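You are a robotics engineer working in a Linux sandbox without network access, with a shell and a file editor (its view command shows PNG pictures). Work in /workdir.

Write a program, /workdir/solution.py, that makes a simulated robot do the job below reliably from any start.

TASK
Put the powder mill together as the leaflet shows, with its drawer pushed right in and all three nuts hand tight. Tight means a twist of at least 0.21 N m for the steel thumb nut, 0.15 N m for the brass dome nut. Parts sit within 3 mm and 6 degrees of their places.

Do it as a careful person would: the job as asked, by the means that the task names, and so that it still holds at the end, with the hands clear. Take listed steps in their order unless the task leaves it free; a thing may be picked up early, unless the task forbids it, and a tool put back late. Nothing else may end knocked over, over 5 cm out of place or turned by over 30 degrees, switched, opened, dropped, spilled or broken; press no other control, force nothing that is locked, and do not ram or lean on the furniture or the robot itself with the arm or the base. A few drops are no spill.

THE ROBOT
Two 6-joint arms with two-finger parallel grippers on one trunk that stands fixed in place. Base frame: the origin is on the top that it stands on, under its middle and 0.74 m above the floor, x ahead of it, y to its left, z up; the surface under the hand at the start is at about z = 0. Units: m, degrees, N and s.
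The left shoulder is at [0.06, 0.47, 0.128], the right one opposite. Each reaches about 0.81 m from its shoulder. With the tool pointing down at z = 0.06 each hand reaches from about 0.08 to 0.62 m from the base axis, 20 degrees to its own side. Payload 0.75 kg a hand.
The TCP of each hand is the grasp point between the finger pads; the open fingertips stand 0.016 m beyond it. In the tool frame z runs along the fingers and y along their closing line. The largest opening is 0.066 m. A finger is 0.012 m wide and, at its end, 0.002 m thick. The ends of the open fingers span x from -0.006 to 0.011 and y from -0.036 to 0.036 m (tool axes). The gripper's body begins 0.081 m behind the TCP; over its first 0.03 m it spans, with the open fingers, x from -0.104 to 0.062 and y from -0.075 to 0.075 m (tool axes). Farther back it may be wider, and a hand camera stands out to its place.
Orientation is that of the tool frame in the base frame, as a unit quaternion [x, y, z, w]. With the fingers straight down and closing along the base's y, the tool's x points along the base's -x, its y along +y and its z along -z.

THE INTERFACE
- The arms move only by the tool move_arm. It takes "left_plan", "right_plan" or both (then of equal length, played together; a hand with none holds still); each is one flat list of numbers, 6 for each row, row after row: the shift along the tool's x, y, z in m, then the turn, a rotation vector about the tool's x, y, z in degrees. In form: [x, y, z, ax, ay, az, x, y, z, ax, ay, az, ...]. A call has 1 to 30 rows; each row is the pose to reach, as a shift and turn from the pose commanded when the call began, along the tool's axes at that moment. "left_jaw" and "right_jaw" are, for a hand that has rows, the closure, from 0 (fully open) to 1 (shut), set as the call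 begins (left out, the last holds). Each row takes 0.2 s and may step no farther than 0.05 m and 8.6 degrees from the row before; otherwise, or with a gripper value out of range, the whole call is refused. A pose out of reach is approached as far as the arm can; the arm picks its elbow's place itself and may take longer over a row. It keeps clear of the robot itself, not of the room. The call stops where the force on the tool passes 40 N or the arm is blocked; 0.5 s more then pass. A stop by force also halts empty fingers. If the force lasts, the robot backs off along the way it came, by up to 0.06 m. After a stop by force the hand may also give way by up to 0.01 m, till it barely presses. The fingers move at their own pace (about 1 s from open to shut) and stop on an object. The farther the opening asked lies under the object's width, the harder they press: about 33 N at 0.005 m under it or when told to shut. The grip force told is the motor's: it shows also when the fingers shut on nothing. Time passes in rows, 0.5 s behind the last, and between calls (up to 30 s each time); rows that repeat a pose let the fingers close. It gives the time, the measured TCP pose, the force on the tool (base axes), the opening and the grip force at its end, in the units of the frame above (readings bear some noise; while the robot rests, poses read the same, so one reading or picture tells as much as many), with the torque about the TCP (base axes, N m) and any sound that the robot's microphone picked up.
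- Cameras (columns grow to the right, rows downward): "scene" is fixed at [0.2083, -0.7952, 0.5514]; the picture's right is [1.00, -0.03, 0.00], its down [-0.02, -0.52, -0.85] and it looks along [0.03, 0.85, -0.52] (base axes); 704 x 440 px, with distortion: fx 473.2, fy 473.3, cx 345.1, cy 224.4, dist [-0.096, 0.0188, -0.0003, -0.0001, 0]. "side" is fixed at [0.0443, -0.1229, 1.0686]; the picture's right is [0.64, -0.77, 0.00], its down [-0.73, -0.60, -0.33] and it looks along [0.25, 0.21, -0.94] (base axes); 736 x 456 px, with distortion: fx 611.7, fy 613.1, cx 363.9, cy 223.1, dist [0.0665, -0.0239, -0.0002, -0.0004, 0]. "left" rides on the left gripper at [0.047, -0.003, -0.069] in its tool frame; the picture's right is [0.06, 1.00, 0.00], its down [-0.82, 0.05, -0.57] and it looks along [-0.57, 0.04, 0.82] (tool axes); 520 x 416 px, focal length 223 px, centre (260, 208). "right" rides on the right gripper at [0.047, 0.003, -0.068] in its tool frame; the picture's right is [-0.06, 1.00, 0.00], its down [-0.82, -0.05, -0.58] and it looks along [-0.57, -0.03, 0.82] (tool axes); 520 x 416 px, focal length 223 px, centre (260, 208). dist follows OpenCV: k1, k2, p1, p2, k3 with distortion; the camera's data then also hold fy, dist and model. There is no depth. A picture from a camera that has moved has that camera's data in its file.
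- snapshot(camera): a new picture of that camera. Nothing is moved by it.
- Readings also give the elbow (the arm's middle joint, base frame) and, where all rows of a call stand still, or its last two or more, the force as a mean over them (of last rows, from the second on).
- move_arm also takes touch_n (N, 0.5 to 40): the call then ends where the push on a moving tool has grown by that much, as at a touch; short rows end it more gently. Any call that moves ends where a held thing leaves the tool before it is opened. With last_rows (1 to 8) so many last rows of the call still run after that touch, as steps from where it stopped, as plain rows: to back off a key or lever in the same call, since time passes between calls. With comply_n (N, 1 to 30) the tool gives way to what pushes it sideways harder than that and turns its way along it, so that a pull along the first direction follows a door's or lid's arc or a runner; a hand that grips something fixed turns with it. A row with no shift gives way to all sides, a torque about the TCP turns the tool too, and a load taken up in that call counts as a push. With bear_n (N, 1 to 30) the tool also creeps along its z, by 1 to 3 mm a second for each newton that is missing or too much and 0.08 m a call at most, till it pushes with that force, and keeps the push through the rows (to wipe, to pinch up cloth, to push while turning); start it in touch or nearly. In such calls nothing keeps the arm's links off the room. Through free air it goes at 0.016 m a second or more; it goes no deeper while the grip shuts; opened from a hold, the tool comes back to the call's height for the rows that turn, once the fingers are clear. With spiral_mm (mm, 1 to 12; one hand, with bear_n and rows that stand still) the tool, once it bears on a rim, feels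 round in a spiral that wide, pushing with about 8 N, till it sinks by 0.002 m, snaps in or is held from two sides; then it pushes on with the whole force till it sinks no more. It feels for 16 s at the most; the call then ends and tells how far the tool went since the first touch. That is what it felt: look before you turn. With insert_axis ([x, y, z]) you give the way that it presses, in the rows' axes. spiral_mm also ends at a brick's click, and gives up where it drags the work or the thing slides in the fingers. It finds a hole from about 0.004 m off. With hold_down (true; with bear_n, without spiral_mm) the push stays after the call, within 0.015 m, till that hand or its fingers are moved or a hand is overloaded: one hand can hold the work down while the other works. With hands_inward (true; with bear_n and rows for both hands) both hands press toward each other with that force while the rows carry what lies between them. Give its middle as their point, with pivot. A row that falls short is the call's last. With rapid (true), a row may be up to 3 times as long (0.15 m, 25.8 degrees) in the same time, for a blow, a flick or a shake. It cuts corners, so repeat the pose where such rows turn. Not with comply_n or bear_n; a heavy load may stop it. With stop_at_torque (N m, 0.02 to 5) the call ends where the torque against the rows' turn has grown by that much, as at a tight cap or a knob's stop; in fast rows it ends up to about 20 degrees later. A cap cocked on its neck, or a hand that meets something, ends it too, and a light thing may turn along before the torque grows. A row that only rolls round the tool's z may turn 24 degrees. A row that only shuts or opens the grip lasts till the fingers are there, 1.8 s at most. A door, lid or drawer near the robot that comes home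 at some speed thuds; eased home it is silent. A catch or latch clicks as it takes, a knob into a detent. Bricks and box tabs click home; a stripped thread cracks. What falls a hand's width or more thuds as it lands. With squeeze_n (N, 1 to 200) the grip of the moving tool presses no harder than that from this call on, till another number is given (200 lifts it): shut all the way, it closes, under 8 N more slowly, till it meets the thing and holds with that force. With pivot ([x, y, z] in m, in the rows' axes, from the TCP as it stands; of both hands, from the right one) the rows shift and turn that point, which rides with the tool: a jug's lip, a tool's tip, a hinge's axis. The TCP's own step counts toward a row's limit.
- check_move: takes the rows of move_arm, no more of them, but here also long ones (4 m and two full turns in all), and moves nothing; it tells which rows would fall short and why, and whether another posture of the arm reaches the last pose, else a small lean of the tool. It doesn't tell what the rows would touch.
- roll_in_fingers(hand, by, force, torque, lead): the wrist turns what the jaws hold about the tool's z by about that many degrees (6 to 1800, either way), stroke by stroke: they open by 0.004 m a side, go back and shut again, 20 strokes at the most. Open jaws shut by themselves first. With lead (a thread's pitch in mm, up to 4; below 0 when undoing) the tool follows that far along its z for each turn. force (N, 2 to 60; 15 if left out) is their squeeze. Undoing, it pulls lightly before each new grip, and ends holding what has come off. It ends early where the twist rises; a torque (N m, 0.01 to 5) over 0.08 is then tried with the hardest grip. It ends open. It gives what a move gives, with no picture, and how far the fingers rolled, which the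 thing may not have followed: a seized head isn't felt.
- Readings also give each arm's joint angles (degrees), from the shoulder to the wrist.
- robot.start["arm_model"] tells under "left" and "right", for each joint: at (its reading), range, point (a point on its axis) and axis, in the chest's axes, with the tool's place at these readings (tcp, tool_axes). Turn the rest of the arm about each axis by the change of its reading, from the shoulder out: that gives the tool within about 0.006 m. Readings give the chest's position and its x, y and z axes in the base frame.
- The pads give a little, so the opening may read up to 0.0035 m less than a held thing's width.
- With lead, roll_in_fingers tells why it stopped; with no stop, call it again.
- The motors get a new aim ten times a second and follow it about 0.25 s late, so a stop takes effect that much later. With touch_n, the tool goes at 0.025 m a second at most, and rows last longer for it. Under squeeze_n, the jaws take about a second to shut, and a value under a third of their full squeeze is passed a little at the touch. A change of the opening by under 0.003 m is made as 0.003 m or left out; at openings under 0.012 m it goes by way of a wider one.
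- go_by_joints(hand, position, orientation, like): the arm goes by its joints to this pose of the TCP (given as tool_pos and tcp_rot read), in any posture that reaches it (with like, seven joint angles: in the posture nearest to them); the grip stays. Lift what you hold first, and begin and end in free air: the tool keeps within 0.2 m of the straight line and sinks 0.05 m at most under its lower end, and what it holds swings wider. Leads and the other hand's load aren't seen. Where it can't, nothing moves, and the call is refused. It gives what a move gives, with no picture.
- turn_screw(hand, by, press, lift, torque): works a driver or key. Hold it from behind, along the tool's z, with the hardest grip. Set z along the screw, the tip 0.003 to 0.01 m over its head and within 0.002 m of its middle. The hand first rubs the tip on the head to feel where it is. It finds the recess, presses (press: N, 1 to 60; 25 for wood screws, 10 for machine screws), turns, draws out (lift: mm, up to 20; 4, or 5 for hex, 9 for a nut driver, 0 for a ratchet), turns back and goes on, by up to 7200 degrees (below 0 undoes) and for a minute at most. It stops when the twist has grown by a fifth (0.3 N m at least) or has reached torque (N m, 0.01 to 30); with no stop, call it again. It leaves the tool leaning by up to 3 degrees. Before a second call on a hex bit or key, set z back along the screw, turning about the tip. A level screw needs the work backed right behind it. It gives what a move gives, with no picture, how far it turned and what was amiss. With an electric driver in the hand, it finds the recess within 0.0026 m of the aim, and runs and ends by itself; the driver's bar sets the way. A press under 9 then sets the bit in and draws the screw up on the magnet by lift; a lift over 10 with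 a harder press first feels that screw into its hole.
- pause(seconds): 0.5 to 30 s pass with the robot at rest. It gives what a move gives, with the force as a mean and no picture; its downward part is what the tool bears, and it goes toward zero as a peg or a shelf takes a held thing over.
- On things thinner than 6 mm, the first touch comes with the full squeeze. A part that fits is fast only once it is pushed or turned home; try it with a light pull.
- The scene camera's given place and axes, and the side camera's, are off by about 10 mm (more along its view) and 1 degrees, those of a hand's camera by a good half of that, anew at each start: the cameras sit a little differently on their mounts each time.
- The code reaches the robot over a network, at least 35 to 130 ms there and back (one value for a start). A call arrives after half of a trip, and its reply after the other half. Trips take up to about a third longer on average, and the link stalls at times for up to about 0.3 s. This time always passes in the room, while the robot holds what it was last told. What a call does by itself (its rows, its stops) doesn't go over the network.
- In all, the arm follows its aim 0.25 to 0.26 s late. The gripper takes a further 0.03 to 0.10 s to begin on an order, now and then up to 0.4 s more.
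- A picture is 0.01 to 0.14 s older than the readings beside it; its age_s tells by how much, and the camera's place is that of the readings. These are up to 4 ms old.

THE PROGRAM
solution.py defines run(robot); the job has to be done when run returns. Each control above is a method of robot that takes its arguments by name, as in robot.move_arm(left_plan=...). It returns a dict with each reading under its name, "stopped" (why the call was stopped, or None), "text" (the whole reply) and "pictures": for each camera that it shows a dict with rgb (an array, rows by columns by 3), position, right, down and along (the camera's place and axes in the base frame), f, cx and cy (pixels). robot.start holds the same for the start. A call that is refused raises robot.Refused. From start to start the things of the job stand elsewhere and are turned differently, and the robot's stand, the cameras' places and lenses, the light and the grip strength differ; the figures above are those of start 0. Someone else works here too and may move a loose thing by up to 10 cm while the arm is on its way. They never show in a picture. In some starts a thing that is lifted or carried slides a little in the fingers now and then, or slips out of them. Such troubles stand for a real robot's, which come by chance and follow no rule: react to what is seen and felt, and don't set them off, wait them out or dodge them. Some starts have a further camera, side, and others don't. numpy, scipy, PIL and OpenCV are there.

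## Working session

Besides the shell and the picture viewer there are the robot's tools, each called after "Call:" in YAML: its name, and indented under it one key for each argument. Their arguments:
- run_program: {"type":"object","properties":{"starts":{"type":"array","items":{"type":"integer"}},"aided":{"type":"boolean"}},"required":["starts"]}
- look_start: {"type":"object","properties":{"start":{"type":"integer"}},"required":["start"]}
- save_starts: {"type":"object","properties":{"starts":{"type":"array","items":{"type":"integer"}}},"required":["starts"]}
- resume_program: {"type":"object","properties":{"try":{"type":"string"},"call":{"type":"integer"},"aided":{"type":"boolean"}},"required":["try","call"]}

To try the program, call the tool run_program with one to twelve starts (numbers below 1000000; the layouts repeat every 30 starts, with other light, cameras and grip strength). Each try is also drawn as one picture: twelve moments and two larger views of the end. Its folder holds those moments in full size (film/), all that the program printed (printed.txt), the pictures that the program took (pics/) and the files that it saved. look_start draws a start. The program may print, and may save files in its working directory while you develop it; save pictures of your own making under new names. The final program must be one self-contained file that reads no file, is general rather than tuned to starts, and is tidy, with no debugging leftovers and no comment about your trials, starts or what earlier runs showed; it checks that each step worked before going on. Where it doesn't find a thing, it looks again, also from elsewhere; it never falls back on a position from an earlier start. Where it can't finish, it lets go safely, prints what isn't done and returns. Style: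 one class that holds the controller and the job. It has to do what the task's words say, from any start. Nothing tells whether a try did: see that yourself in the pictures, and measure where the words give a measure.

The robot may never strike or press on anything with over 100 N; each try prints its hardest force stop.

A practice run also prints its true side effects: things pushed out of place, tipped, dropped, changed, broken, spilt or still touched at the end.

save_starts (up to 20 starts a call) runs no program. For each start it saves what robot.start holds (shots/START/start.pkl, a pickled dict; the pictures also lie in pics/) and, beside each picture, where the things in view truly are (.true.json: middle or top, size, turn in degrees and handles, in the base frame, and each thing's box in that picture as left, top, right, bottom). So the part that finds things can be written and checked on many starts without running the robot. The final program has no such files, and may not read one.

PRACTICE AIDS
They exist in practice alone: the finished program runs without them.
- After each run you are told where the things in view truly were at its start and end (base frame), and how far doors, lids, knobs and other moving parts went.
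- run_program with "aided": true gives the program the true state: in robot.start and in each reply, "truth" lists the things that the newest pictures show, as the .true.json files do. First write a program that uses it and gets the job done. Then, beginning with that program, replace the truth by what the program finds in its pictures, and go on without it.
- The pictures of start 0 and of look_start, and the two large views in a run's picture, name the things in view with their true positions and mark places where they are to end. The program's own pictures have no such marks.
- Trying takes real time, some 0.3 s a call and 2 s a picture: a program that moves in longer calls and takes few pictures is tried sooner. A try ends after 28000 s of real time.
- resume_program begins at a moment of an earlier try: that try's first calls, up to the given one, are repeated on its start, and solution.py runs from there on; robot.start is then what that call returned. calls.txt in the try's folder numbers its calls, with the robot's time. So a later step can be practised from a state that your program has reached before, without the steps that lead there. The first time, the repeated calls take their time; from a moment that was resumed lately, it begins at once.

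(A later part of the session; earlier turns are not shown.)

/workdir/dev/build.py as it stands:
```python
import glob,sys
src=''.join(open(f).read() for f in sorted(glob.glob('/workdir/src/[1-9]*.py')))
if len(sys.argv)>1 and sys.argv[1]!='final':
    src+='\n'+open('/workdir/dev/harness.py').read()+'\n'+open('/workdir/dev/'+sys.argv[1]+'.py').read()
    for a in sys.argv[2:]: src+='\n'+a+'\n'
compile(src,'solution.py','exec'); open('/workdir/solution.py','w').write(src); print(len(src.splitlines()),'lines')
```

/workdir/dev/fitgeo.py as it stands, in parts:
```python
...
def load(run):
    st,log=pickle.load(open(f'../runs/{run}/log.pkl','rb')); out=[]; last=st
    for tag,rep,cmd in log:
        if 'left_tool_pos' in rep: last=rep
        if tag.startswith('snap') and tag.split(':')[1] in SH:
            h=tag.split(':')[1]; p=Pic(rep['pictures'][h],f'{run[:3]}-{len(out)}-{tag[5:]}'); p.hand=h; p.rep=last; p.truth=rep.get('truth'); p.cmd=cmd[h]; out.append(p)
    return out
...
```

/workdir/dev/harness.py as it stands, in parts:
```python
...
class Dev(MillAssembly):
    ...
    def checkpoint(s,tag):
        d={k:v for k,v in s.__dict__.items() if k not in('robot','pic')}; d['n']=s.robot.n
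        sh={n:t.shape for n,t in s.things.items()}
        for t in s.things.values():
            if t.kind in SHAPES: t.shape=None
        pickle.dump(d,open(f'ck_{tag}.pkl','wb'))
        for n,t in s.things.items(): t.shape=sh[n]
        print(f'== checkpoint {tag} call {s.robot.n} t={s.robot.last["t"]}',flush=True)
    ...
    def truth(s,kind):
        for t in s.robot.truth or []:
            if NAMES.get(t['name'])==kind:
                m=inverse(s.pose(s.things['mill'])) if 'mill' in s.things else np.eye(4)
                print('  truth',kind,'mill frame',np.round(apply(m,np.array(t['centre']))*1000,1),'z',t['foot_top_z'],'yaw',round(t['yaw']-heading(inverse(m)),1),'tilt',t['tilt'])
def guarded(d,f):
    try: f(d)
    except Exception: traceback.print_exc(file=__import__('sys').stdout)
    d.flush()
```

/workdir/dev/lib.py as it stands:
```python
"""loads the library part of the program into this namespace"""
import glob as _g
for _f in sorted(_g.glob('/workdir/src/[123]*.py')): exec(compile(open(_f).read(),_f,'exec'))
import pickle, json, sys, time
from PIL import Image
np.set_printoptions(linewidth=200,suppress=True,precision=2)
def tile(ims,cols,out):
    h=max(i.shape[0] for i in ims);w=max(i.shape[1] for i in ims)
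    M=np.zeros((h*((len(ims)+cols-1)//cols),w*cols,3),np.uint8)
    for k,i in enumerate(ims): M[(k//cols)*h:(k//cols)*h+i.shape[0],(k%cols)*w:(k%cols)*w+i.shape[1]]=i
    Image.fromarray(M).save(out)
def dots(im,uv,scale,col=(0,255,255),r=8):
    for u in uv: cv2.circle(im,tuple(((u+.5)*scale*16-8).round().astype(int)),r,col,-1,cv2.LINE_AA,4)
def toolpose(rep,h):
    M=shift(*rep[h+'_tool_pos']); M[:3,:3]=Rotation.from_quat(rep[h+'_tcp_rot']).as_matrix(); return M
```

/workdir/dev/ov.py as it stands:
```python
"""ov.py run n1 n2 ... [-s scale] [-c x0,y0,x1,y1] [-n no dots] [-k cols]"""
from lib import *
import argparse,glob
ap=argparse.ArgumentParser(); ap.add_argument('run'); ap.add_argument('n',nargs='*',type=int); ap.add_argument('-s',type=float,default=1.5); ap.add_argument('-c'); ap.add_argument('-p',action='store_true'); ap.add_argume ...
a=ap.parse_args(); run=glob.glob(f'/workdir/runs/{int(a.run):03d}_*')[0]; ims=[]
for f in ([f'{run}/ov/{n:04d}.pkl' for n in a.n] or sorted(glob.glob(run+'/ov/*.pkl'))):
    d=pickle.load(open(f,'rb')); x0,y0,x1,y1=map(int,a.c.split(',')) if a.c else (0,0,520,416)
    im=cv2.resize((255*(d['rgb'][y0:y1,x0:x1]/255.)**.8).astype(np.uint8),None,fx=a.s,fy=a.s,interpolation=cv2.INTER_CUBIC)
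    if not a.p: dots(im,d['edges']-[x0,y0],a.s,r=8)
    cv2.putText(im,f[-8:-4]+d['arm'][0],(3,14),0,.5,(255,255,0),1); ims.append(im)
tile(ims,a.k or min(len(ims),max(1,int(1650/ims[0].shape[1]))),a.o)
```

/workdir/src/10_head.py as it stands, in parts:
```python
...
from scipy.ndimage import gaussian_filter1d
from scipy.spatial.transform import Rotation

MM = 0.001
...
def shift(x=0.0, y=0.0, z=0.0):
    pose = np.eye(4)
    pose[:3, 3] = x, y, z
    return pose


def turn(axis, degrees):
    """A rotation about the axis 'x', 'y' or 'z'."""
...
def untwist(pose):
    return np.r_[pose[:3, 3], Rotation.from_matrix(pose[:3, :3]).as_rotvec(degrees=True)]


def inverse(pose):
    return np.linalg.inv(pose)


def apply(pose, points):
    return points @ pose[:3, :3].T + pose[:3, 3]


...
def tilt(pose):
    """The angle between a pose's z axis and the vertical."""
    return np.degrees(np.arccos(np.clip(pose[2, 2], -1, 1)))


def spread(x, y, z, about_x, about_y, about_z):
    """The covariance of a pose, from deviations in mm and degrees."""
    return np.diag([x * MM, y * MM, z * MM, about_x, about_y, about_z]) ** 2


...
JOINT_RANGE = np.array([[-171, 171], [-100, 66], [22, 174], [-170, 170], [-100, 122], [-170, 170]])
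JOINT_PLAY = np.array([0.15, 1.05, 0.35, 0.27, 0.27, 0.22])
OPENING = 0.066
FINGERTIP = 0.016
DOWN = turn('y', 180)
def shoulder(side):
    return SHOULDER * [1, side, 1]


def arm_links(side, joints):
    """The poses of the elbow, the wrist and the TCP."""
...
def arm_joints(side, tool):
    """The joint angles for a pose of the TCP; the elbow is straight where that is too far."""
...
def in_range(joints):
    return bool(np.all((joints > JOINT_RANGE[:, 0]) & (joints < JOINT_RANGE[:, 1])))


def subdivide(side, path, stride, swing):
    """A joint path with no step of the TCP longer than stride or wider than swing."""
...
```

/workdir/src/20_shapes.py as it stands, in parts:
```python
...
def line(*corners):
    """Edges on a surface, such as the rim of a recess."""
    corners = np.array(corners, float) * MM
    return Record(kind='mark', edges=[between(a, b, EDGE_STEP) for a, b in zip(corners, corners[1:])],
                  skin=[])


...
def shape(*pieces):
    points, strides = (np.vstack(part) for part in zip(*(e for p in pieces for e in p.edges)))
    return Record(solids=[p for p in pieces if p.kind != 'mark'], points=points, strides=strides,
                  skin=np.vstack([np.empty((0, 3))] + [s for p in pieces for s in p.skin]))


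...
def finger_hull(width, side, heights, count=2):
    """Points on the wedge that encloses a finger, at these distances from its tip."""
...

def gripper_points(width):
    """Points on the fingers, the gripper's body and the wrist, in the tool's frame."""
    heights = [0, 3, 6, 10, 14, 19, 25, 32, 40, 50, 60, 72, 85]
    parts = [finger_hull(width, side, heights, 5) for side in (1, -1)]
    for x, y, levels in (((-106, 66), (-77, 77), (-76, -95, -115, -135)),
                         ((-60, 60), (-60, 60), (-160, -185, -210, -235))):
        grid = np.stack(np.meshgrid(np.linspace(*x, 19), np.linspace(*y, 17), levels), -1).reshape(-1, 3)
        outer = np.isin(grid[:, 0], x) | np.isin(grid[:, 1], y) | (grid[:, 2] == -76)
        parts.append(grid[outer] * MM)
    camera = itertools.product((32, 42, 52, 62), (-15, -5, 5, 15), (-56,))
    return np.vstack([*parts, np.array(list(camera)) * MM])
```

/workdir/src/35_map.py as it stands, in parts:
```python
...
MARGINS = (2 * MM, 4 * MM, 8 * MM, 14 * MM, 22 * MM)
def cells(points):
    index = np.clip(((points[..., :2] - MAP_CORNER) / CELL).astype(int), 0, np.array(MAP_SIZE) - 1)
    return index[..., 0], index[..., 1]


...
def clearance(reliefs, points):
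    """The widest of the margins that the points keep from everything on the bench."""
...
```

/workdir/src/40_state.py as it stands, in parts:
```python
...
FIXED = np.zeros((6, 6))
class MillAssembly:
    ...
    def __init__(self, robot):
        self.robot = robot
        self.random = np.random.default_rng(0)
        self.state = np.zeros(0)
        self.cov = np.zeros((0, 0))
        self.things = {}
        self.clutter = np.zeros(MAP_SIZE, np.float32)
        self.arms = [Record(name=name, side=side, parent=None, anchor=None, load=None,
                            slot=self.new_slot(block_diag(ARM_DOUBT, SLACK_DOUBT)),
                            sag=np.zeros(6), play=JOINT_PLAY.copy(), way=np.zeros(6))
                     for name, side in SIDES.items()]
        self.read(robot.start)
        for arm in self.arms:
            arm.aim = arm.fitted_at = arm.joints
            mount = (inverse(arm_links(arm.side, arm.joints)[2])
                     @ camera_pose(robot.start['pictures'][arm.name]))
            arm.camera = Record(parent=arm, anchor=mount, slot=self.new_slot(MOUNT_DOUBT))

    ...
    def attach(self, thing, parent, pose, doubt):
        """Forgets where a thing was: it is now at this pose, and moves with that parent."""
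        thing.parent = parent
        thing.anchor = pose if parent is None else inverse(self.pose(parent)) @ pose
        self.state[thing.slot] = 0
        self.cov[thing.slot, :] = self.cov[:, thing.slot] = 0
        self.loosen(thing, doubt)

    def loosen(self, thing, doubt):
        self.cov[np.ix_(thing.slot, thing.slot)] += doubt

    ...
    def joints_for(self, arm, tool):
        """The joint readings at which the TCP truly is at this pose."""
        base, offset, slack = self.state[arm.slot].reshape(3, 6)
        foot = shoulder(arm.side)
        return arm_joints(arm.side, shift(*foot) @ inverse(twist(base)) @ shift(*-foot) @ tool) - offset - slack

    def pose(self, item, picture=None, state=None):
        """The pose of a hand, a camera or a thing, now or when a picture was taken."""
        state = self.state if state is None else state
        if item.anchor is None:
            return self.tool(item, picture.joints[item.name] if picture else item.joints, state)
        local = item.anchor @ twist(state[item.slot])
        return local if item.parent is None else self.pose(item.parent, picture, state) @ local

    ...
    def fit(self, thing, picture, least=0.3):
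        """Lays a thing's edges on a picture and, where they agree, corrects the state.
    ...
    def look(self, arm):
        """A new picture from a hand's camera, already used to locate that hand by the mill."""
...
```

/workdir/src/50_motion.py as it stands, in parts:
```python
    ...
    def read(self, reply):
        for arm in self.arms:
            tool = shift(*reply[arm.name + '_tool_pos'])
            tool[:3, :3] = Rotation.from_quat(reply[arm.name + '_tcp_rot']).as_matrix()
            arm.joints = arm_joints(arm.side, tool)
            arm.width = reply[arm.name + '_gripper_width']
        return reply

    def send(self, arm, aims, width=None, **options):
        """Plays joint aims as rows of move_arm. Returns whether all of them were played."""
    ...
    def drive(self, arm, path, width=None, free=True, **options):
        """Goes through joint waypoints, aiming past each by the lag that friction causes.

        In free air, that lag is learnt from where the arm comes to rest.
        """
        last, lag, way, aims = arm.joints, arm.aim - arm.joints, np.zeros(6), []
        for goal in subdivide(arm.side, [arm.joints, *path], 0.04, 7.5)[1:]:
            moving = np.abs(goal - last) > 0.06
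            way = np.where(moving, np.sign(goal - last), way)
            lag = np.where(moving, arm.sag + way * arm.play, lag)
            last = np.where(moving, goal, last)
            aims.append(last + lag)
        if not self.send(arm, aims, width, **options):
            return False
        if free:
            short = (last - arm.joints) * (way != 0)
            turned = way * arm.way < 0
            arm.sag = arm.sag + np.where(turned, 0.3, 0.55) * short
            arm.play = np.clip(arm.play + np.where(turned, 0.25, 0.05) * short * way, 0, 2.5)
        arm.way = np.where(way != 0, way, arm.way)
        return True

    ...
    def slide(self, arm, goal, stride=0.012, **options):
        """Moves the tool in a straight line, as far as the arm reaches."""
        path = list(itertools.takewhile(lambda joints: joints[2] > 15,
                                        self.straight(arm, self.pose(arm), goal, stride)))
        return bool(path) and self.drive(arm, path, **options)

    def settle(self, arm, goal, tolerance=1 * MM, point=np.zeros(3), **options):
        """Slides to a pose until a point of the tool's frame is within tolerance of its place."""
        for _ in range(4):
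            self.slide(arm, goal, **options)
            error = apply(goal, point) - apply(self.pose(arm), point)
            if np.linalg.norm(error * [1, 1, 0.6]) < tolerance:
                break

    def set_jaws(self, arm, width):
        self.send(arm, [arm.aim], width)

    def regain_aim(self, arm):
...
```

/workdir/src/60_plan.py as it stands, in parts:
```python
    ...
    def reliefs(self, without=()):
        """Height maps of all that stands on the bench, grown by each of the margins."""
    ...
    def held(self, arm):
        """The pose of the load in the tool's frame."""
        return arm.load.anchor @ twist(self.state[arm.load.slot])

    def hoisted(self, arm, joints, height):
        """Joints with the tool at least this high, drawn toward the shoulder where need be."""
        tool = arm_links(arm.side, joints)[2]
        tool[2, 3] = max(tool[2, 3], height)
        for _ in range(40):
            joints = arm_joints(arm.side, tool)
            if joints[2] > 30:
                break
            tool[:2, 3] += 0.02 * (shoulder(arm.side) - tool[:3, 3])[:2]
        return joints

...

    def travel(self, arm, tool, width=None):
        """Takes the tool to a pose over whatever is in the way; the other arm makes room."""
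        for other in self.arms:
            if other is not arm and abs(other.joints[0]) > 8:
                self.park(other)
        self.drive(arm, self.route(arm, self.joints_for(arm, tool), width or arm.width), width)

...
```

```bash
cd /workdir/src; python - <<'E'
s=open('50_motion.py').read()
s=s.replace('''        if free:
            short = (last - arm.joints) * (way != 0)
            turned = way * arm.way < 0
            arm.sag = arm.sag + np.where(turned, 0.3, 0.55) * short
            arm.play = np.clip(arm.play + np.where(turned, 0.25, 0.05) * short * way, 0, 2.5)
''','''        if free:
            short = (last - arm.joints) * (way != 0)
            arm.sag = arm.sag + 0.35 * short
            arm.play = np.clip(arm.play + 0.25 * short * way * (np.abs(last - start) > 0.7), 0.05, 2.5)
''')
s=s.replace("        arm.way = np.where(way != 0, way, arm.way)\n","")
s=s.replace("        last, lag, way, aims = arm.joints, arm.aim - arm.joints, np.zeros(6), []\n","        start = last = arm.joints\n        lag, way, aims = arm.aim - start, np.zeros(6), []\n")
s=s.replace("subdivide(arm.side, [arm.joints, *path], 0.04, 7.5)","subdivide(arm.side, [start, *path], 0.04, 7.5)")
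open('50_motion.py','w').write(s)
s=open('40_state.py').read()
s=s.replace(", play=JOINT_PLAY.copy(), way=np.zeros(6))",", play=JOINT_PLAY)")
open('40_state.py','w').write(s)
s=open('10_head.py').read()
s=s.replace("JOINT_PLAY = np.array([0.15, 1.05, 0.35, 0.27, 0.27, 0.22])","JOINT_PLAY = np.array([0.17, 0.8, 0.48, 0.22, 0.22, 0.2])")
open('10_head.py','w').write(s)
E
cat > 36_parts.py <<'E'

# ---------------------------------------------------------------------------- the parts

ANY_TURN = range(0, 360, 15)
LEANS = (0, 10, -10, 20, -20, 30, -30, 40, -40, 50, -50, 60, -60)


def handling(pinch, width, turns, floor, rim=False):
    """How a part is held.

    pinch is the point between the pads, width its thickness there and floor the least height
    of the fingertips, in mm of its own frame; turns are those that leave it looking the same.
    """
    return Record(pinch=np.array(pinch) * MM, width=width * MM, turns=turns, floor=floor * MM)


HANDLING = {
    'drawer': handling((-30, 0, 24), 56, (0,), 12),
    'ring burr': handling((0, 0, 16), 46, ANY_TURN, 10),
    'spindle': handling((0, 0, 119), 9, range(0, 360, 60), 100),
    'hopper': handling((0, 41.4, 46), 3.2, ANY_TURN, 39),
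    'bridge bar': handling((0, 0, 6), 22, (0, 180), 2),
    'thumb nut': handling((0, 0, 7), 28, ANY_TURN, 2),
    'collar': handling((0, 0, 10), 24, ANY_TURN, 3),
    'crank': handling((2, 0, 7), 22, (0,), 2),
    'dome nut': handling((0, 0, 7), 25, ANY_TURN, 2),
}


def grasp_pose(kind, flip, lean):
    """The pose of the TCP in a part's frame, with the tool leaning about its closing line."""
    hold = HANDLING[kind]
    on_axis = lean == 0 and kind.endswith('nut')
    grasp = (shift(*hold.pinch) @ turn('z', flip) @ turn('y', lean) @ DOWN
             @ shift(x=0 if on_axis else -3 * MM, z=-9 * MM))
    lowest = apply(grasp, finger_hull(0, 1, (0, 20)))[:, 2].min()
    return shift(z=max(0, hold.floor - lowest)) @ grasp


def gape(kind):
    """The opening with which the fingers come down round a part."""
    return min(OPENING, HANDLING[kind].width + 15 * MM)

E
cat >> 60_plan.py <<'E'
    def effort(self, arm, tool, lift, reliefs, points):
        """How awkward it is to come down by lift to this pose; infinite where it can't be done."""
        low, high = self.joints_for(arm, tool), self.joints_for(arm, shift(z=lift) @ tool)
        if not (in_range(low) and in_range(high)) or np.abs(high - low).max() > 60:
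            return np.inf
        room = clearance(reliefs, apply(tool, points))
        if room == 0:
            return np.inf
        glance = 180 - tilt(tool @ arm.camera.anchor)
        return (0.012 / room + max(0, 50 - high[2]) / 20 + max(0, glance - 45) / 15
                + max(0, 25 - abs(low[4])) / 10 + abs(low[3]) / 100 + abs(low[5]) / 400)

    def plan_move(self, part, seats, lift, leans=LEANS, through=()):
        """The easiest way to take a part and come down with it by lift on one of the seats."""
        hold, start = HANDLING[part.kind], self.pose(part)
        open_hand, loose_hand = gripper_points(gape(part.kind)), gripper_points(hold.width + 8 * MM)
        at_start, at_end = self.reliefs([part.name]), self.reliefs([part.name, *through])
        best = Record(cost=np.inf)
        for arm, flip, lean in itertools.product(self.arms, (0, 180), leans):
            if abs(lean) / 20 > best.cost:
                continue
            grasp = grasp_pose(part.kind, flip, lean)
            takes = [self.effort(arm, start @ turn('z', angle) @ grasp, 0.04, at_start, open_hand)
                     for angle in hold.turns]
            if min(takes) == np.inf:
                continue
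            puts = [self.effort(arm, seat @ grasp, lift, at_end, loose_hand) for seat in seats]
            cost = min(takes) + min(puts) + abs(lean) / 20
            if cost < best.cost:
                best = Record(cost=cost, arm=arm, grasp=grasp, lean=lean, turn=hold.turns[np.argmin(takes)],
                              seat=int(np.argmin(puts)))
        return best

E
cat > 70_handle.py <<'E'
    # ------------------------------------------------------------------ taking and putting

    def pick(self, part, plan):
        """Takes a part from the bench as planned. Returns whether the hand now holds it."""
        arm, hold = plan.arm, HANDLING[part.kind]
        yaws = 3 if len(hold.turns) < 3 else 0
        part.anchor = self.pose(part) @ turn('z', plan.turn)
        self.attach(part, None, part.anchor, spread(3, 3, 0, 0, 0, yaws))

        def over(lift):
            return shift(z=lift) @ self.pose(part) @ plan.grasp

        tips = apply(plan.grasp, np.array([0, 0, FINGERTIP]))[2]
        above = min(part.shape.skin[:, 2].max() - tips, 0.022) + 6 * MM
        self.travel(arm, over(above + 0.022), gape(part.kind))
        if not self.fit(part, self.look(arm)):
            return False
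        self.settle(arm, over(above), 1.3 * MM)
        self.loosen(part, spread(0.5, 0.5, 0, 0, 0, yaws / 5))
        if not self.fit(part, self.look(arm)):
            return False
        self.settle(arm, over(0), 1.2 * MM, stride=0.006)
        lying = self.pose(part)
        self.set_jaws(arm, 0)
        print('   grip', part.name, arm.width, untwist(inverse(lying @ plan.grasp) @ self.pose(arm)) * [1000, 1000, 1000, 1, 1, 1])
        if abs(arm.width + 1.5 * MM - hold.width) > 3.5 * MM or arm.width < 0.3 * MM:
            self.set_jaws(arm, gape(part.kind))
            self.slide(arm, shift(z=above + 0.02) @ self.pose(arm))
            return False
        across = apply(inverse(self.pose(arm)) @ lying, hold.pinch)[1]
        centred = self.pose(arm) @ shift(y=-across) @ inverse(self.pose(arm)) @ lying
        self.attach(part, arm, centred, spread(0.8, 0.8, 0.8, 1.5, 1.5, yaws / 2))
        arm.load = part
        return True

    def carry(self, arm, pose):
        """The pose of the tool that brings its load to this pose."""
        return pose @ inverse(self.held(arm))

    def release(self, arm, rise=0.03, parent=None):
        part, arm.load = arm.load, None
        self.attach(part, parent, self.pose(part), FIXED)
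        self.set_jaws(arm, min(OPENING, HANDLING[part.kind].width + 8 * MM))
        self.slide(arm, shift(z=rise) @ self.pose(arm))

E
cat > /workdir/dev/t2.py <<'E'
def where(s,part,seat):
    d=untwist(inverse(seat)@s.pose(part))*U; return np.round(d,1)
def job(s):
    a=s.arms[1]; a.sag=np.array([.1,-.6,-.28,0,0,0]); a.play=JOINT_PLAY
    mill=s.things['mill']; part=s.things['ring burr']
    seats=lambda:[s.pose(mill)@shift(z=.0618)@turn('z',t) for t in ANY_TURN]
    t0=time.time(); plan=s.plan_move(part,seats(),.03); print(plan.arm.name,plan.cost,plan.lean,plan.turn,plan.seat,time.time()-t0)
    arm=plan.arm
    print(s.pick(part,plan)); s.slide(arm,shift(z=.03)@s.pose(arm)); s.fit(part,s.look(arm)); s.truth('ring burr')
    seat=lambda:seats()[plan.seat]
    s.travel(arm,s.carry(arm,shift(z=.028)@seat())); s.fit(part,s.look(arm))
    s.settle(arm,s.carry(arm,shift(z=.012)@seat()),.6*MM); s.fit(part,s.look(arm)); s.truth('ring burr'); print(where(s,part,seat()))
    s.checkpoint('ringhover')
    for z in(.008,.004,0,-.004,-.008):
        s.slide(arm,s.carry(arm,shift(z=z)@seat()),stride=.003,free=False); print(z,where(s,part,seat()),s.robot.last[arm.name+'_force'])
    s.fit(part,s.look(arm)); s.truth('ring burr'); print(where(s,part,seat()))
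    s.release(arm,parent=mill); s.loosen(part,spread(1,1,2,1,1,0)); s.fit(part,s.look(arm)); s.truth('ring burr'); print(where(s,part,seat()))
    s.checkpoint('ring')
def run(robot): guarded(Dev(robot),job)
E
cd /workdir/dev; python build.py t2 "RESUME='/workdir/runs/008_start2/ck_survey.pkl'"
```

```text
996 lines
```

Call:
resume_program:
  try: "008_start2"
  call: 28
  aided: true

```text
start 2: the program ran to its end; ended at 79 s after 27 calls; force stops 0; side effects: none; picture: runs/009_start2/film.png
truly, at the start (base frame, m): powder drawer middle [0.134, -0.027, 0.017], turned -61.0 degrees; ring burr middle [0.322, 0.042, 0.011], turned -147.0 degrees; burr spindle middle [0.346, 0.176, 0.078], turned -86.0 degrees; brass hopper middle [0.44, 0.283, 0.027], turned -1.0 degrees; green bridge bar middle [0.207, -0.223, 0.006], turned -48.0 degrees; cream spacer collar middle [0.15, -0.13, 0.009], turned -96.0 degrees; red crank middle [0.415, -0.107, 0.022], turned -105.0 degrees; steel thumb nut middle [0.287, -0.193, 0.007], turned 0.0 degrees; steel thumb nut middle [0.323, -0.239, 0.007], turned 173.0 degrees; brass dome nut middle [0.4, -0.298, 0.011], turned 16.0 degrees; mould leaflet middle [0.511, 0.625, 0.133], turned -86.0 degrees; pale mould half middle [0.273, 0.432, 0.023], turned 9.0 degrees; red spring clip middle [0.318, 0.345, 0.016], turned -91.0 degrees; red spring clip middle [0.224, 0.338, 0.016], turned -79.0 degrees; mill leaflet middle [0.603, -0.105, 0.133], turned -87.0 degrees; dark mould half middle [0.245, 0.781, 0.023], turned 0.0 degrees
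truly, at the end (base frame, m): powder drawer middle [0.134, -0.027, 0.017], turned -61.0 degrees; ring burr middle [0.328, -0.101, 0.073], turned -161.0 degrees; burr spindle middle [0.346, 0.176, 0.078], turned -86.0 degrees; brass hopper middle [0.44, 0.283, 0.027], turned -1.0 degrees; green bridge bar middle [0.207, -0.223, 0.006], turned -48.0 degrees; cream spacer collar middle [0.15, -0.13, 0.009], turned -96.0 degrees; red crank middle [0.415, -0.107, 0.022], turned -105.0 degrees; steel thumb nut middle [0.287, -0.193, 0.007], turned 0.0 degrees; steel thumb nut middle [0.323, -0.239, 0.007], turned 173.0 degrees; brass dome nut middle [0.4, -0.298, 0.011], turned 16.0 degrees; pale mould half middle [0.273, 0.432, 0.023], turned 9.0 degrees; mill leaflet middle [0.603, -0.105, 0.133], turned -87.0 degrees; red spring clip middle [0.318, 0.345, 0.016], turned -91.0 degrees; red spring clip middle [0.224, 0.338, 0.016], turned -79.0 degrees; mould leaflet middle [0.511, 0.625, 0.133], turned -86.0 degrees; dark mould half middle [0.245, 0.781, 0.023], turned 0.0 degrees
right 4.896234563946038 0 225 4 0.5491371154785156
  #30 fit ring burr True a=0.80 s=1.3 n=341 d=[ 0.  -0.6 -2.1  0.1  0.3 -0. ]
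  #35 fit ring burr True a=0.71 s=2.5 n=412 d=[-0.1  0.1  1.4  0.2 -0.1 -0. ]
   grip ring burr 0.0439 [ 0.3  -0.4   3.51  0.25  0.31  0.09]
True
  #39 fit ring burr True a=0.65 s=1.0 n=369 d=[-0.2 -0.1  0.4 -0.2 -1.2  0. ]
  truth ring burr mill frame [  7.  141.9  41. ] z [0.03, 0.052] yaw -151.3 tilt 0
  #41 fit ring burr True a=0.63 s=0.7 n=370 d=[-0.1 -0.   0.1  0.   0.  -0. ]
  #46 fit ring burr True a=0.67 s=0.7 n=370 d=[-0.  -0.   0.1 -0.   0.1  0. ]
  truth ring burr mill frame [-0.5  1.1 84. ] z [0.073, 0.096] yaw -165.3 tilt 1
[ 0.1  0.5 11.1  0.1  0.   0.1]
== checkpoint ringhover call 46 t=70.3
0.008 [0.1 0.6 8.3 0.1 0.  0.1] [2.8, 3.1, 4.8]
0.004 [0.3 0.3 4.8 0.1 0.  0. ] [2.3, 2.7, 4.2]
0 [ 0.4 -0.3  1.7 -0.1  0.  -0. ] [3.5, 5.6, 11.0]
-0.004 [ 0.5 -0.4  1.6 -0.1 -0.2 -0. ] [5.8, 6.4, 17.7]
-0.008 [ 0.7 -0.4  1.6 -0.1 -0.9 -0.1] [3.7, 4.7, 20.8]
  #52 fit ring burr True a=0.66 s=0.4 n=369 d=[ 0. -0.  0. -0. -0.  0.]
  truth ring burr mill frame [ 0.5  1.  75. ] z [0.064, 0.086] yaw -165.3 tilt 0
[ 0.6 -0.6  1.7 -0.2 -0.9 -0. ]
  #55 fit ring burr True a=0.95 s=1.3 n=284 d=[-0.3  0.  -2.2 -0.5  0.2  0. ]
  truth ring burr mill frame [ 0.4  0.  73. ] z [0.062, 0.084] yaw -165.3 tilt 0
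[ 0.4 -0.6 -0.5 -0.7 -0.8 -0. ]
== checkpoint ring call 55 t=78.6
```

```bash
cd /workdir/dev; python ov.py 9 35 46 55 -s 1.4 -c 70,0,450,330
```

```text
(no output)
```

View /workdir/tmp/a.png

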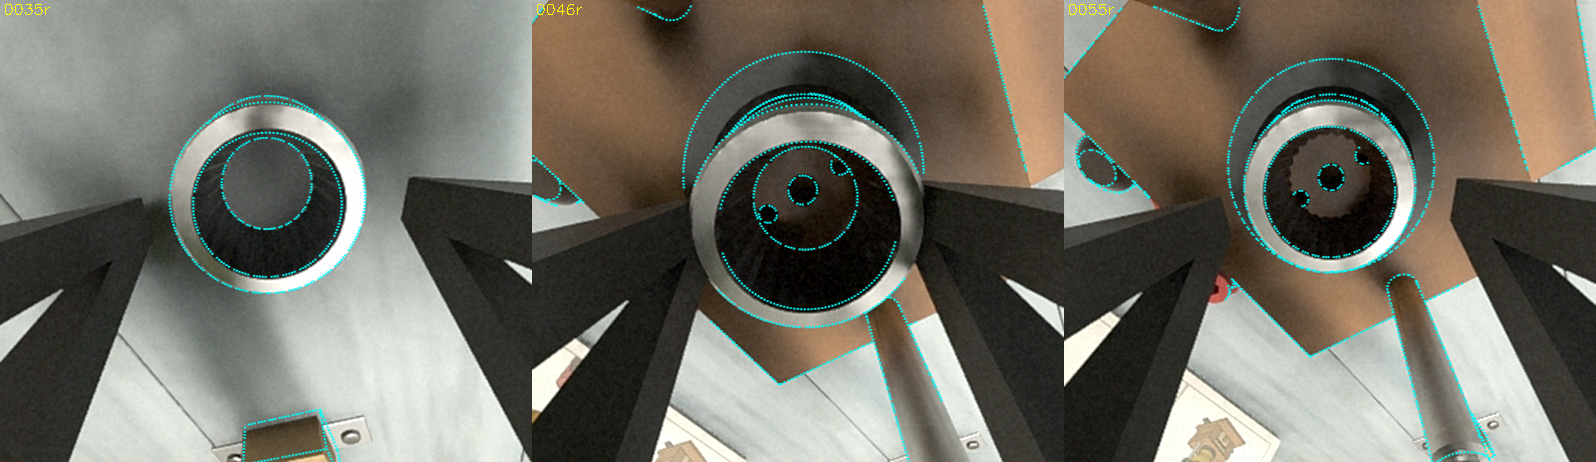

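```bash
cd /workdir; ls src runs; ls -la tmp/a.png
```

```text
runs:
003_start2
004_start2
005_start2
006_start2
007_start2
008_start2
009_start2

src:
10_head.py
20_shapes.py
30_vision.py
35_map.py
36_parts.py
40_state.py
50_motion.py
60_plan.py
70_handle.py
-rw-r--r-- 1 agent agent 1028436 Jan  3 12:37 tmp/a.png
```

```bash
cd /workdir/src; python - <<'E'
s=open('50_motion.py').read()
s=s.replace('''        self.send(arm, [arm.aim], width)
''','''        """Opens or shuts the fingers, with the joints relaxed so that they don't creep on."""
        self.send(arm, [arm.joints + arm.sag], width)
''')
open('50_motion.py','w').write(s)
s=open('70_handle.py').read()
s+='''    def offset(self, part, seat):
        """The twist from a seat to where the part is."""
        return untwist(inverse(seat) @ self.pose(part))

    def hover(self, arm, seat, height, tolerance=0.7 * MM):
        """Holds the load at this height over its seat and corrects both by a picture."""
        part = arm.load
        self.settle(arm, self.carry(arm, seat() @ shift(z=height)), tolerance, self.held(arm)[:3, 3])
        return self.fit(part, self.look(arm))

    def sink(self, arm, seat, side=(0.0, 0.0), end=0.0, push=3 * MM):
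        """Lowers the load toward the height end until it stops. Returns its height over the seat."""
        height = self.offset(arm.load, seat)[2]
        while height > end - 0.5 * push:
            goal = max(height - 8 * MM, end - push)
            self.slide(arm, self.carry(arm, seat @ shift(*side, goal)), stride=2.5 * MM, free=False)
            height = self.offset(arm.load, seat)[2]
            print('   sink', np.round(self.offset(arm.load, seat) * [1000, 1000, 1000, 1, 1, 1], 1), round(goal * 1000, 1), self.robot.last[arm.name + '_force'])
            if height > goal + 0.7 * push or goal == end - push:
                break
        return height

'''
open('70_handle.py','w').write(s)
E
cat > /workdir/dev/t3.py <<'E'
def where(s,part,seat):
    d=untwist(inverse(seat)@s.pose(part))*U; return np.round(d,1)
def bring(s,name,seats,clear,entry,through=(),leans=LEANS):
    part=s.things[name]
    plan=s.plan_move(part,seats(),clear+.004,leans,through); print(name,plan.arm.name,round(plan.cost,1),plan.lean,plan.turn,plan.seat)
    arm=plan.arm
    assert s.pick(part,plan); s.slide(arm,shift(z=.035)@s.pose(arm)); s.fit(part,s.look(arm)); s.truth(part.kind); print('   est',s.pose(part)[:3,3]*1000,tilt(s.pose(part)))
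    seat=lambda:seats()[plan.seat]
    s.travel(arm,s.carry(arm,seat()@shift(z=clear))); s.fit(part,s.look(arm))
    s.hover(arm,seat,entry+.004); s.truth(part.kind); print(where(s,part,seat()))
    return arm,part,seat
def finish(s,arm,part,seat,doubt,rise=.03):
    s.fit(part,s.look(arm)); s.truth(part.kind); print(where(s,part,seat()))
    s.release(arm,rise,parent=s.things['mill']); s.loosen(part,doubt); s.fit(part,s.look(arm)); s.truth(part.kind); print(where(s,part,seat()))
    s.checkpoint(part.name.replace(' ',''))
def millseats(s,z,turns=ANY_TURN,x=0,y=0): return lambda:[s.pose(s.things['mill'])@shift(x,y,z)@turn('z',t) for t in turns]
E
cat /workdir/dev/t3.py > /workdir/dev/t4.py; cat >> /workdir/dev/t4.py <<'E'
def job(s):
    arm,part,seat=bring(s,'spindle',millseats(s,.049),.045,.013,['ring burr'])
    s.hover(arm,seat,.016); s.truth('spindle'); print(where(s,part,seat()))
    s.checkpoint('spindlehover')
    s.sink(arm,seat())
    finish(s,arm,part,seat,spread(.5,.5,2,2,2,0),.045)
    arm,part,seat=bring(s,'hopper',millseats(s,.070),.13,.014)
    s.checkpoint('hopperhover')
    s.sink(arm,seat())
    finish(s,arm,part,seat,spread(1,1,2,1,1,0))
def run(robot): guarded(Dev(robot),job)
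E
cd /workdir/dev; python build.py t4 "RESUME='/workdir/runs/009_start2/ck_ring.pkl'"
```

```text
1027 lines
```

Call:
resume_program:
  try: "009_start2"
  call: 55
  aided: true

```text
start 2: the program ran to its end; ended at 95 s after 13 calls; force stops 0; side effects: mill spindle is still touched; picture: runs/010_start2/film.png
truly, at the start (base frame, m): powder drawer middle [0.134, -0.027, 0.017], turned -61.0 degrees; ring burr middle [0.322, 0.042, 0.011], turned -147.0 degrees; burr spindle middle [0.346, 0.176, 0.078], turned -86.0 degrees; brass hopper middle [0.44, 0.283, 0.027], turned -1.0 degrees; green bridge bar middle [0.207, -0.223, 0.006], turned -48.0 degrees; cream spacer collar middle [0.15, -0.13, 0.009], turned -96.0 degrees; red crank middle [0.415, -0.107, 0.022], turned -105.0 degrees; steel thumb nut middle [0.287, -0.193, 0.007], turned 0.0 degrees; steel thumb nut middle [0.323, -0.239, 0.007], turned 173.0 degrees; brass dome nut middle [0.4, -0.298, 0.011], turned 16.0 degrees; mould leaflet middle [0.511, 0.625, 0.133], turned -86.0 degrees; pale mould half middle [0.273, 0.432, 0.023], turned 9.0 degrees; red spring clip middle [0.318, 0.345, 0.016], turned -91.0 degrees; red spring clip middle [0.224, 0.338, 0.016], turned -79.0 degrees; mill leaflet middle [0.603, -0.105, 0.133], turned -87.0 degrees; dark mould half middle [0.245, 0.781, 0.023], turned 0.0 degrees
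truly, at the end (base frame, m): powder drawer middle [0.134, -0.027, 0.017], turned -61.0 degrees; ring burr middle [0.328, -0.1, 0.073], turned -160.0 degrees; burr spindle middle [0.346, 0.177, 0.112], turned -86.0 degrees; brass hopper middle [0.44, 0.283, 0.027], turned -1.0 degrees; green bridge bar middle [0.207, -0.223, 0.006], turned -48.0 degrees; cream spacer collar middle [0.15, -0.13, 0.009], turned -96.0 degrees; red crank middle [0.415, -0.107, 0.022], turned -105.0 degrees; steel thumb nut middle [0.287, -0.193, 0.007], turned 0.0 degrees; steel thumb nut middle [0.323, -0.239, 0.007], turned 173.0 degrees; brass dome nut middle [0.4, -0.298, 0.011], turned 16.0 degrees; red spring clip middle [0.318, 0.345, 0.016], turned -91.0 degrees; red spring clip middle [0.224, 0.338, 0.016], turned -79.0 degrees; pale mould half middle [0.273, 0.432, 0.023], turned 9.0 degrees; mill leaflet middle [0.603, -0.105, 0.133], turned -87.0 degrees
spindle left 3.9 30 60 8
  #58 fit spindle True a=0.71 s=1.7 n=89 d=[ 0.7  1.9  1.2  0.2 -0.1  0. ]
  #63 fit spindle True a=0.72 s=0.9 n=107 d=[ 0.   0.3  0.6  0.1 -0.1 -0. ]
   grip spindle 0.0097 [-0.32  0.49  0.01  0.15 -0.06  0.14]
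  #68 fit spindle True a=0.76 s=0.8 n=49 d=[-0.3 -0.3 -0.5 -0.2 -0.1 -0. ]
  truth spindle mill frame [ 40.  275.9 112. ] z [0.041, 0.182] yaw -90.3 tilt 1
   est [346.57 178.07  40.79] 0.4150911408862499
Traceback (most recent call last):
  File "solution.py", line 995, in guarded
    try: f(d)
         ~^^^
  File "solution.py", line 1016, in job
    arm,part,seat=bring(s,'spindle',millseats(s,.049),.045,.013,['ring burr'])
                  ~~~~~^^^^^^^^^^^^^^^^^^^^^^^^^^^^^^^^^^^^^^^^^^^^^^^^^^^^^^^
  File "solution.py", line 1007, in bring
    s.travel(arm,s.carry(arm,seat()@shift(z=clear))); s.fit(part,s.look(arm))
    ~~~~~~~~^^^^^^^^^^^^^^^^^^^^^^^^^^^^^^^^^^^^^^^^
  File "solution.py", line 823, in travel
    self.drive(arm, self.route(arm, self.joints_for(arm, tool), width or arm.width), width)
                    ~~~~~~~~~~^^^^^^^^^^^^^^^^^^^^^^^^^^^^^^^^^^^^^^^^^^^^^^^^^^^^^
  File "solution.py", line 815, in route
    raise RuntimeError(f'the {arm.name} arm has no free way')
RuntimeError: the left arm has no free way
```

```bash
cd /workdir/src; python - <<'E'
s=open('60_plan.py').read()
a=s.index('    def hoisted(');b=s.index('    def travel(')
s=s[:a]+'''    def stations(self, arm, joints):
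        """Joint waypoints above and around a pose, drawn toward the shoulder where need be."""
        moves = [shift(z=z) for z in (0.02, 0.05, 0.09, 0.14, 0.2, 0.27)]
        moves += [turn('z', angle) @ shift(x=x, z=z) @ turn('z', -angle)
                  for angle in range(0, 360, 45) for x, z in ((0.05, 0.005), (0.11, 0.02), (0.08, 0.1))]
        for move in moves:
            tool = move @ arm_links(arm.side, joints)[2]
            for _ in range(30):
                if arm_joints(arm.side, tool)[2] > 26:
                    break
                tool[:2, 3] += 0.015 * (shoulder(arm.side) - tool[:3, 3])[:2]
            if in_range(arm_joints(arm.side, tool)):
                yield arm_joints(arm.side, tool)

    def route(self, arm, goal, width):
        """The shortest joint path to a goal that keeps the hand and its load off everything."""
        reliefs = self.reliefs()
        points = np.vstack([gripper_points(width), gripper_points(arm.width)[:FINGER_POINTS]])
        if arm.load:
            points = np.vstack([points, apply(self.held(arm), arm.load.shape.skin[::7])])
        ends = [self.tool(arm, joints) for joints in (arm.joints, goal)]

        def free(joints, widest):
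            tool = self.tool(arm, joints)
            margin = min(widest, *(0.3 * gap(tool, end) for end in ends))
            if margin < 1.5 * MARGINS[0]:
                return True
            moved = apply(tool, points)
            relief = reliefs[np.searchsorted(MARGINS, margin, side='right') - 1]
            return np.all(moved[:, 2] - margin > relief[cells(moved)])

        stations = [*self.stations(arm, arm.joints), *self.stations(arm, goal)]
        for widest in MARGINS[:0:-1]:
            nodes = np.array([arm.joints, goal, *(joints for joints in stations if free(joints, widest))])
            tools = [self.tool(arm, joints) for joints in nodes]
            length = np.array([[gap(a, b) for a in tools] for b in tools]) + 0.03
            length += MM * np.abs(nodes[:, None] - nodes).max(2)
            checked = set()
            for _ in range(250):
                before = dijkstra(length, indices=0, return_predecessors=True)[1]
                if before[1] < 0:
                    break
                path = [1]
                while path[0] != 0:
                    path.insert(0, before[path[0]])
                for a, b in set(zip(path, path[1:])) - checked:
                    steps = np.linspace(nodes[a], nodes[b], int(length[a, b] / 0.012) + 2)
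                    if not all(free(joints, widest) for joints in self.random.permutation(steps)):
                        length[a, b] = length[b, a] = 0
                        break
                    checked.add((a, b))
                else:
                    return np.repeat(nodes[path[1:]], 2, axis=0)[:-1]
        raise RuntimeError(f'the {arm.name} arm has no free way')

'''+s[b:]
open('60_plan.py','w').write(s)
s=open('10_head.py').read()
s=s.replace("from scipy.spatial","from scipy.sparse.csgraph import dijkstra\nfrom scipy.spatial")
s=s.replace('''def spread(''','''def gap(a, b):
    """How far apart two poses are, with a turn counted by the arc at 0.1 m."""
    return np.linalg.norm(a[:3, 3] - b[:3, 3]) + 0.07 * np.linalg.norm(a[:3, :3] - b[:3, :3])


def spread(''')
open('10_head.py','w').write(s)
s=open('20_shapes.py').read()
s=s.replace('''def gripper_points(width):
    """Points on the fingers, the gripper's body and the wrist, in the tool's frame."""
    heights = [0, 3, 6, 10, 14, 19, 25, 32, 40, 50, 60, 72, 85]
    parts = [finger_hull(width, side, heights, 5) for side in (1, -1)]
''','''def finger_points(width):
    heights = [0, 3, 6, 10, 14, 19, 25, 32, 40, 50, 60, 72, 85]
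    return np.vstack([finger_hull(width, side, heights, 5) for side in (1, -1)])


def gripper_points(width):
    """Points on the fingers, the gripper's body and the wrist, in the tool's frame."""
    parts = [finger_points(width)]
''')
open('20_shapes.py','w').write(s)
s=open('60_plan.py').read()
s=s.replace("gripper_points(arm.width)[:FINGER_POINTS]","finger_points(arm.width)")
open('60_plan.py','w').write(s)
E
cd /workdir/dev; python build.py t4 "RESUME='/workdir/runs/009_start2/ck_ring.pkl'"
```

```text
1053 lines
```

Call:
resume_program:
  try: "009_start2"
  call: 55
  aided: true

```text
start 2: the program ran to its end; ended at 146 s after 53 calls; force stops 0; side effects: none; picture: runs/011_start2/film.png
truly, at the start (base frame, m): powder drawer middle [0.134, -0.027, 0.017], turned -61.0 degrees; ring burr middle [0.322, 0.042, 0.011], turned -147.0 degrees; burr spindle middle [0.346, 0.176, 0.078], turned -86.0 degrees; brass hopper middle [0.44, 0.283, 0.027], turned -1.0 degrees; green bridge bar middle [0.207, -0.223, 0.006], turned -48.0 degrees; cream spacer collar middle [0.15, -0.13, 0.009], turned -96.0 degrees; red crank middle [0.415, -0.107, 0.022], turned -105.0 degrees; steel thumb nut middle [0.287, -0.193, 0.007], turned 0.0 degrees; steel thumb nut middle [0.323, -0.239, 0.007], turned 173.0 degrees; brass dome nut middle [0.4, -0.298, 0.011], turned 16.0 degrees; mould leaflet middle [0.511, 0.625, 0.133], turned -86.0 degrees; pale mould half middle [0.273, 0.432, 0.023], turned 9.0 degrees; red spring clip middle [0.318, 0.345, 0.016], turned -91.0 degrees; red spring clip middle [0.224, 0.338, 0.016], turned -79.0 degrees; mill leaflet middle [0.603, -0.105, 0.133], turned -87.0 degrees; dark mould half middle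 [0.245, 0.781, 0.023], turned 0.0 degrees
truly, at the end (base frame, m): powder drawer middle [0.134, -0.027, 0.017], turned -61.0 degrees; ring burr middle [0.327, -0.101, 0.073], turned -158.0 degrees; burr spindle middle [0.328, -0.101, 0.12], turned 63.0 degrees; brass hopper middle [0.328, -0.1, 0.097], turned 140.0 degrees; green bridge bar middle [0.207, -0.223, 0.006], turned -48.0 degrees; cream spacer collar middle [0.15, -0.13, 0.009], turned -96.0 degrees; red crank middle [0.415, -0.107, 0.022], turned -105.0 degrees; steel thumb nut middle [0.287, -0.193, 0.007], turned 0.0 degrees; steel thumb nut middle [0.323, -0.239, 0.007], turned 173.0 degrees; brass dome nut middle [0.4, -0.298, 0.011], turned 16.0 degrees; mill leaflet middle [0.603, -0.105, 0.133], turned -87.0 degrees
 fit spindle True a=0.74 s=0.9 n=100 d=[ 0.4  0.1  0.3  0.1 -0.1 -0. ]
   grip spindle 0.0097 [ 1.21  0.33 -1.08 -0.36 -0.   -0.14]
  #68 fit spindle True a=0.64 s=0.9 n=52 d=[-0.1  0.1 -0.7  0.1 -0.1  0. ]
  truth spindle mill frame [ 39. 276. 110.] z [0.04, 0.181] yaw -89.3 tilt 1
   est [346.22 178.61  38.64] 0.6360773095321791
  #71 fit spindle True a=0.63 s=0.8 n=51 d=[-0.2 -0.1 -0.3 -0.1  0.1 -0. ]
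  #76 fit spindle True a=0.63 s=1.0 n=53 d=[ 0.   0.  -0.3  0.1 -0.   0. ]
  truth spindle mill frame [  0.4   0.  135. ] z [0.065, 0.206] yaw 59.7 tilt 1
[ 0.  -0.7 14.7  0.  -0.3  0.1]
  #80 fit spindle True a=0.59 s=1.0 n=54 d=[ 0.   0.  -0.3 -0.  -0.   0. ]
  truth spindle mill frame [ -0.6   0.1 136. ] z [0.065, 0.206] yaw 59.8 tilt 1
[ 0.2  0.3 14.9 -0.  -0.2  0.1]
== checkpoint spindlehover call 80 t=108.1
   sink [ 0.7 -0.3  9.8 -0.1  0.   0. ] 6.9 [12.2, -25.7, 6.5]
  #82 fit spindle True a=0.57 s=0.7 n=53 d=[ 0.  -0.  -0.2 -0.   0.  -0. ]
  truth spindle mill frame [ -0.6   0.1 131. ] z [0.06, 0.201] yaw 59.8 tilt 1
[ 0.7 -0.3  9.6 -0.2  0.   0.1]
  #85 fit spindle True a=0.84 s=2.7 n=86 d=[-1.4  0.3 -0.2  0.2  0.5 -0. ]
  truth spindle mill frame [  0.4  -0.  120. ] z [0.05, 0.191] yaw 58.8 tilt 0
[-0.4 -0.   9.5  0.   0.5  0.1]
== checkpoint spindle call 85 t=112.6
hopper left 4.9 40 345 8
  #88 fit hopper True a=0.85 s=0.7 n=326 d=[-1.5 -1.1  0.5 -0.   0.1 -0. ]
  #91 fit hopper True a=0.84 s=0.4 n=416 d=[-0.  -0.  -0.  -0.   0.1 -0. ]
   grip hopper 0.0043 [-2.46 -0.05  1.42 -0.07 -0.23  0.13]
  #95 fit hopper True a=0.81 s=3.7 n=442 d=[ 0.4  0.4 -0.7 -0.3  5.3  0. ]
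  truth hopper mill frame [144.4 374.4  58. ] z [0.026, 0.09] yaw 0.8 tilt 5
   est [442.14 284.41  30.97] 5.201515507485519
  #98 fit hopper True a=0.33 s=2.4 n=458 d=[-0.1  0.2 -0.1 -0.1 -0.1 -0. ]
  #103 fit hopper True a=0.46 s=1.9 n=442 d=[-0.1  0.1 -0.1  0.1 -0.   0. ]
  truth hopper mill frame [  1.3  -0.1 113. ] z [0.083, 0.143] yaw 137.8 tilt 4
[ 1.4 -1.7 16.8 -0.1 -0.5  0.1]
== checkpoint hopperhover call 103 t=141.6
   sink [ 0.4  2.8 13.9 -0.1  0.2 -0.5] 8.8 [0.4, -5.6, 10.8]
  #105 fit hopper False a=0.23 s=1.4 n=455 d=[ 0. -0.  0. -0.  0.  0.]
  truth hopper mill frame [  0.2  -2.1 114. ] z [0.08, 0.148] yaw 135.8 tilt 7
[ 0.4  2.4 14.  -0.1  0.1 -0.5]
  #108 fit hopper False a=0.90 s=6.5 n=272 d=[ 0.  0. -0. -0. -0. -0.]
  truth hopper mill frame [ 0.4  0.9 97. ] z [0.07, 0.124] yaw 135.8 tilt 0
[ 0.4  2.4 14.  -0.1  0.1 -0.5]
== checkpoint hopper call 108 t=145.9
```

```bash
cd /workdir/dev; python ov.py 11 80 85 91 95 103 108 -s 1.05 -k 3
```

```text
(no output)
```

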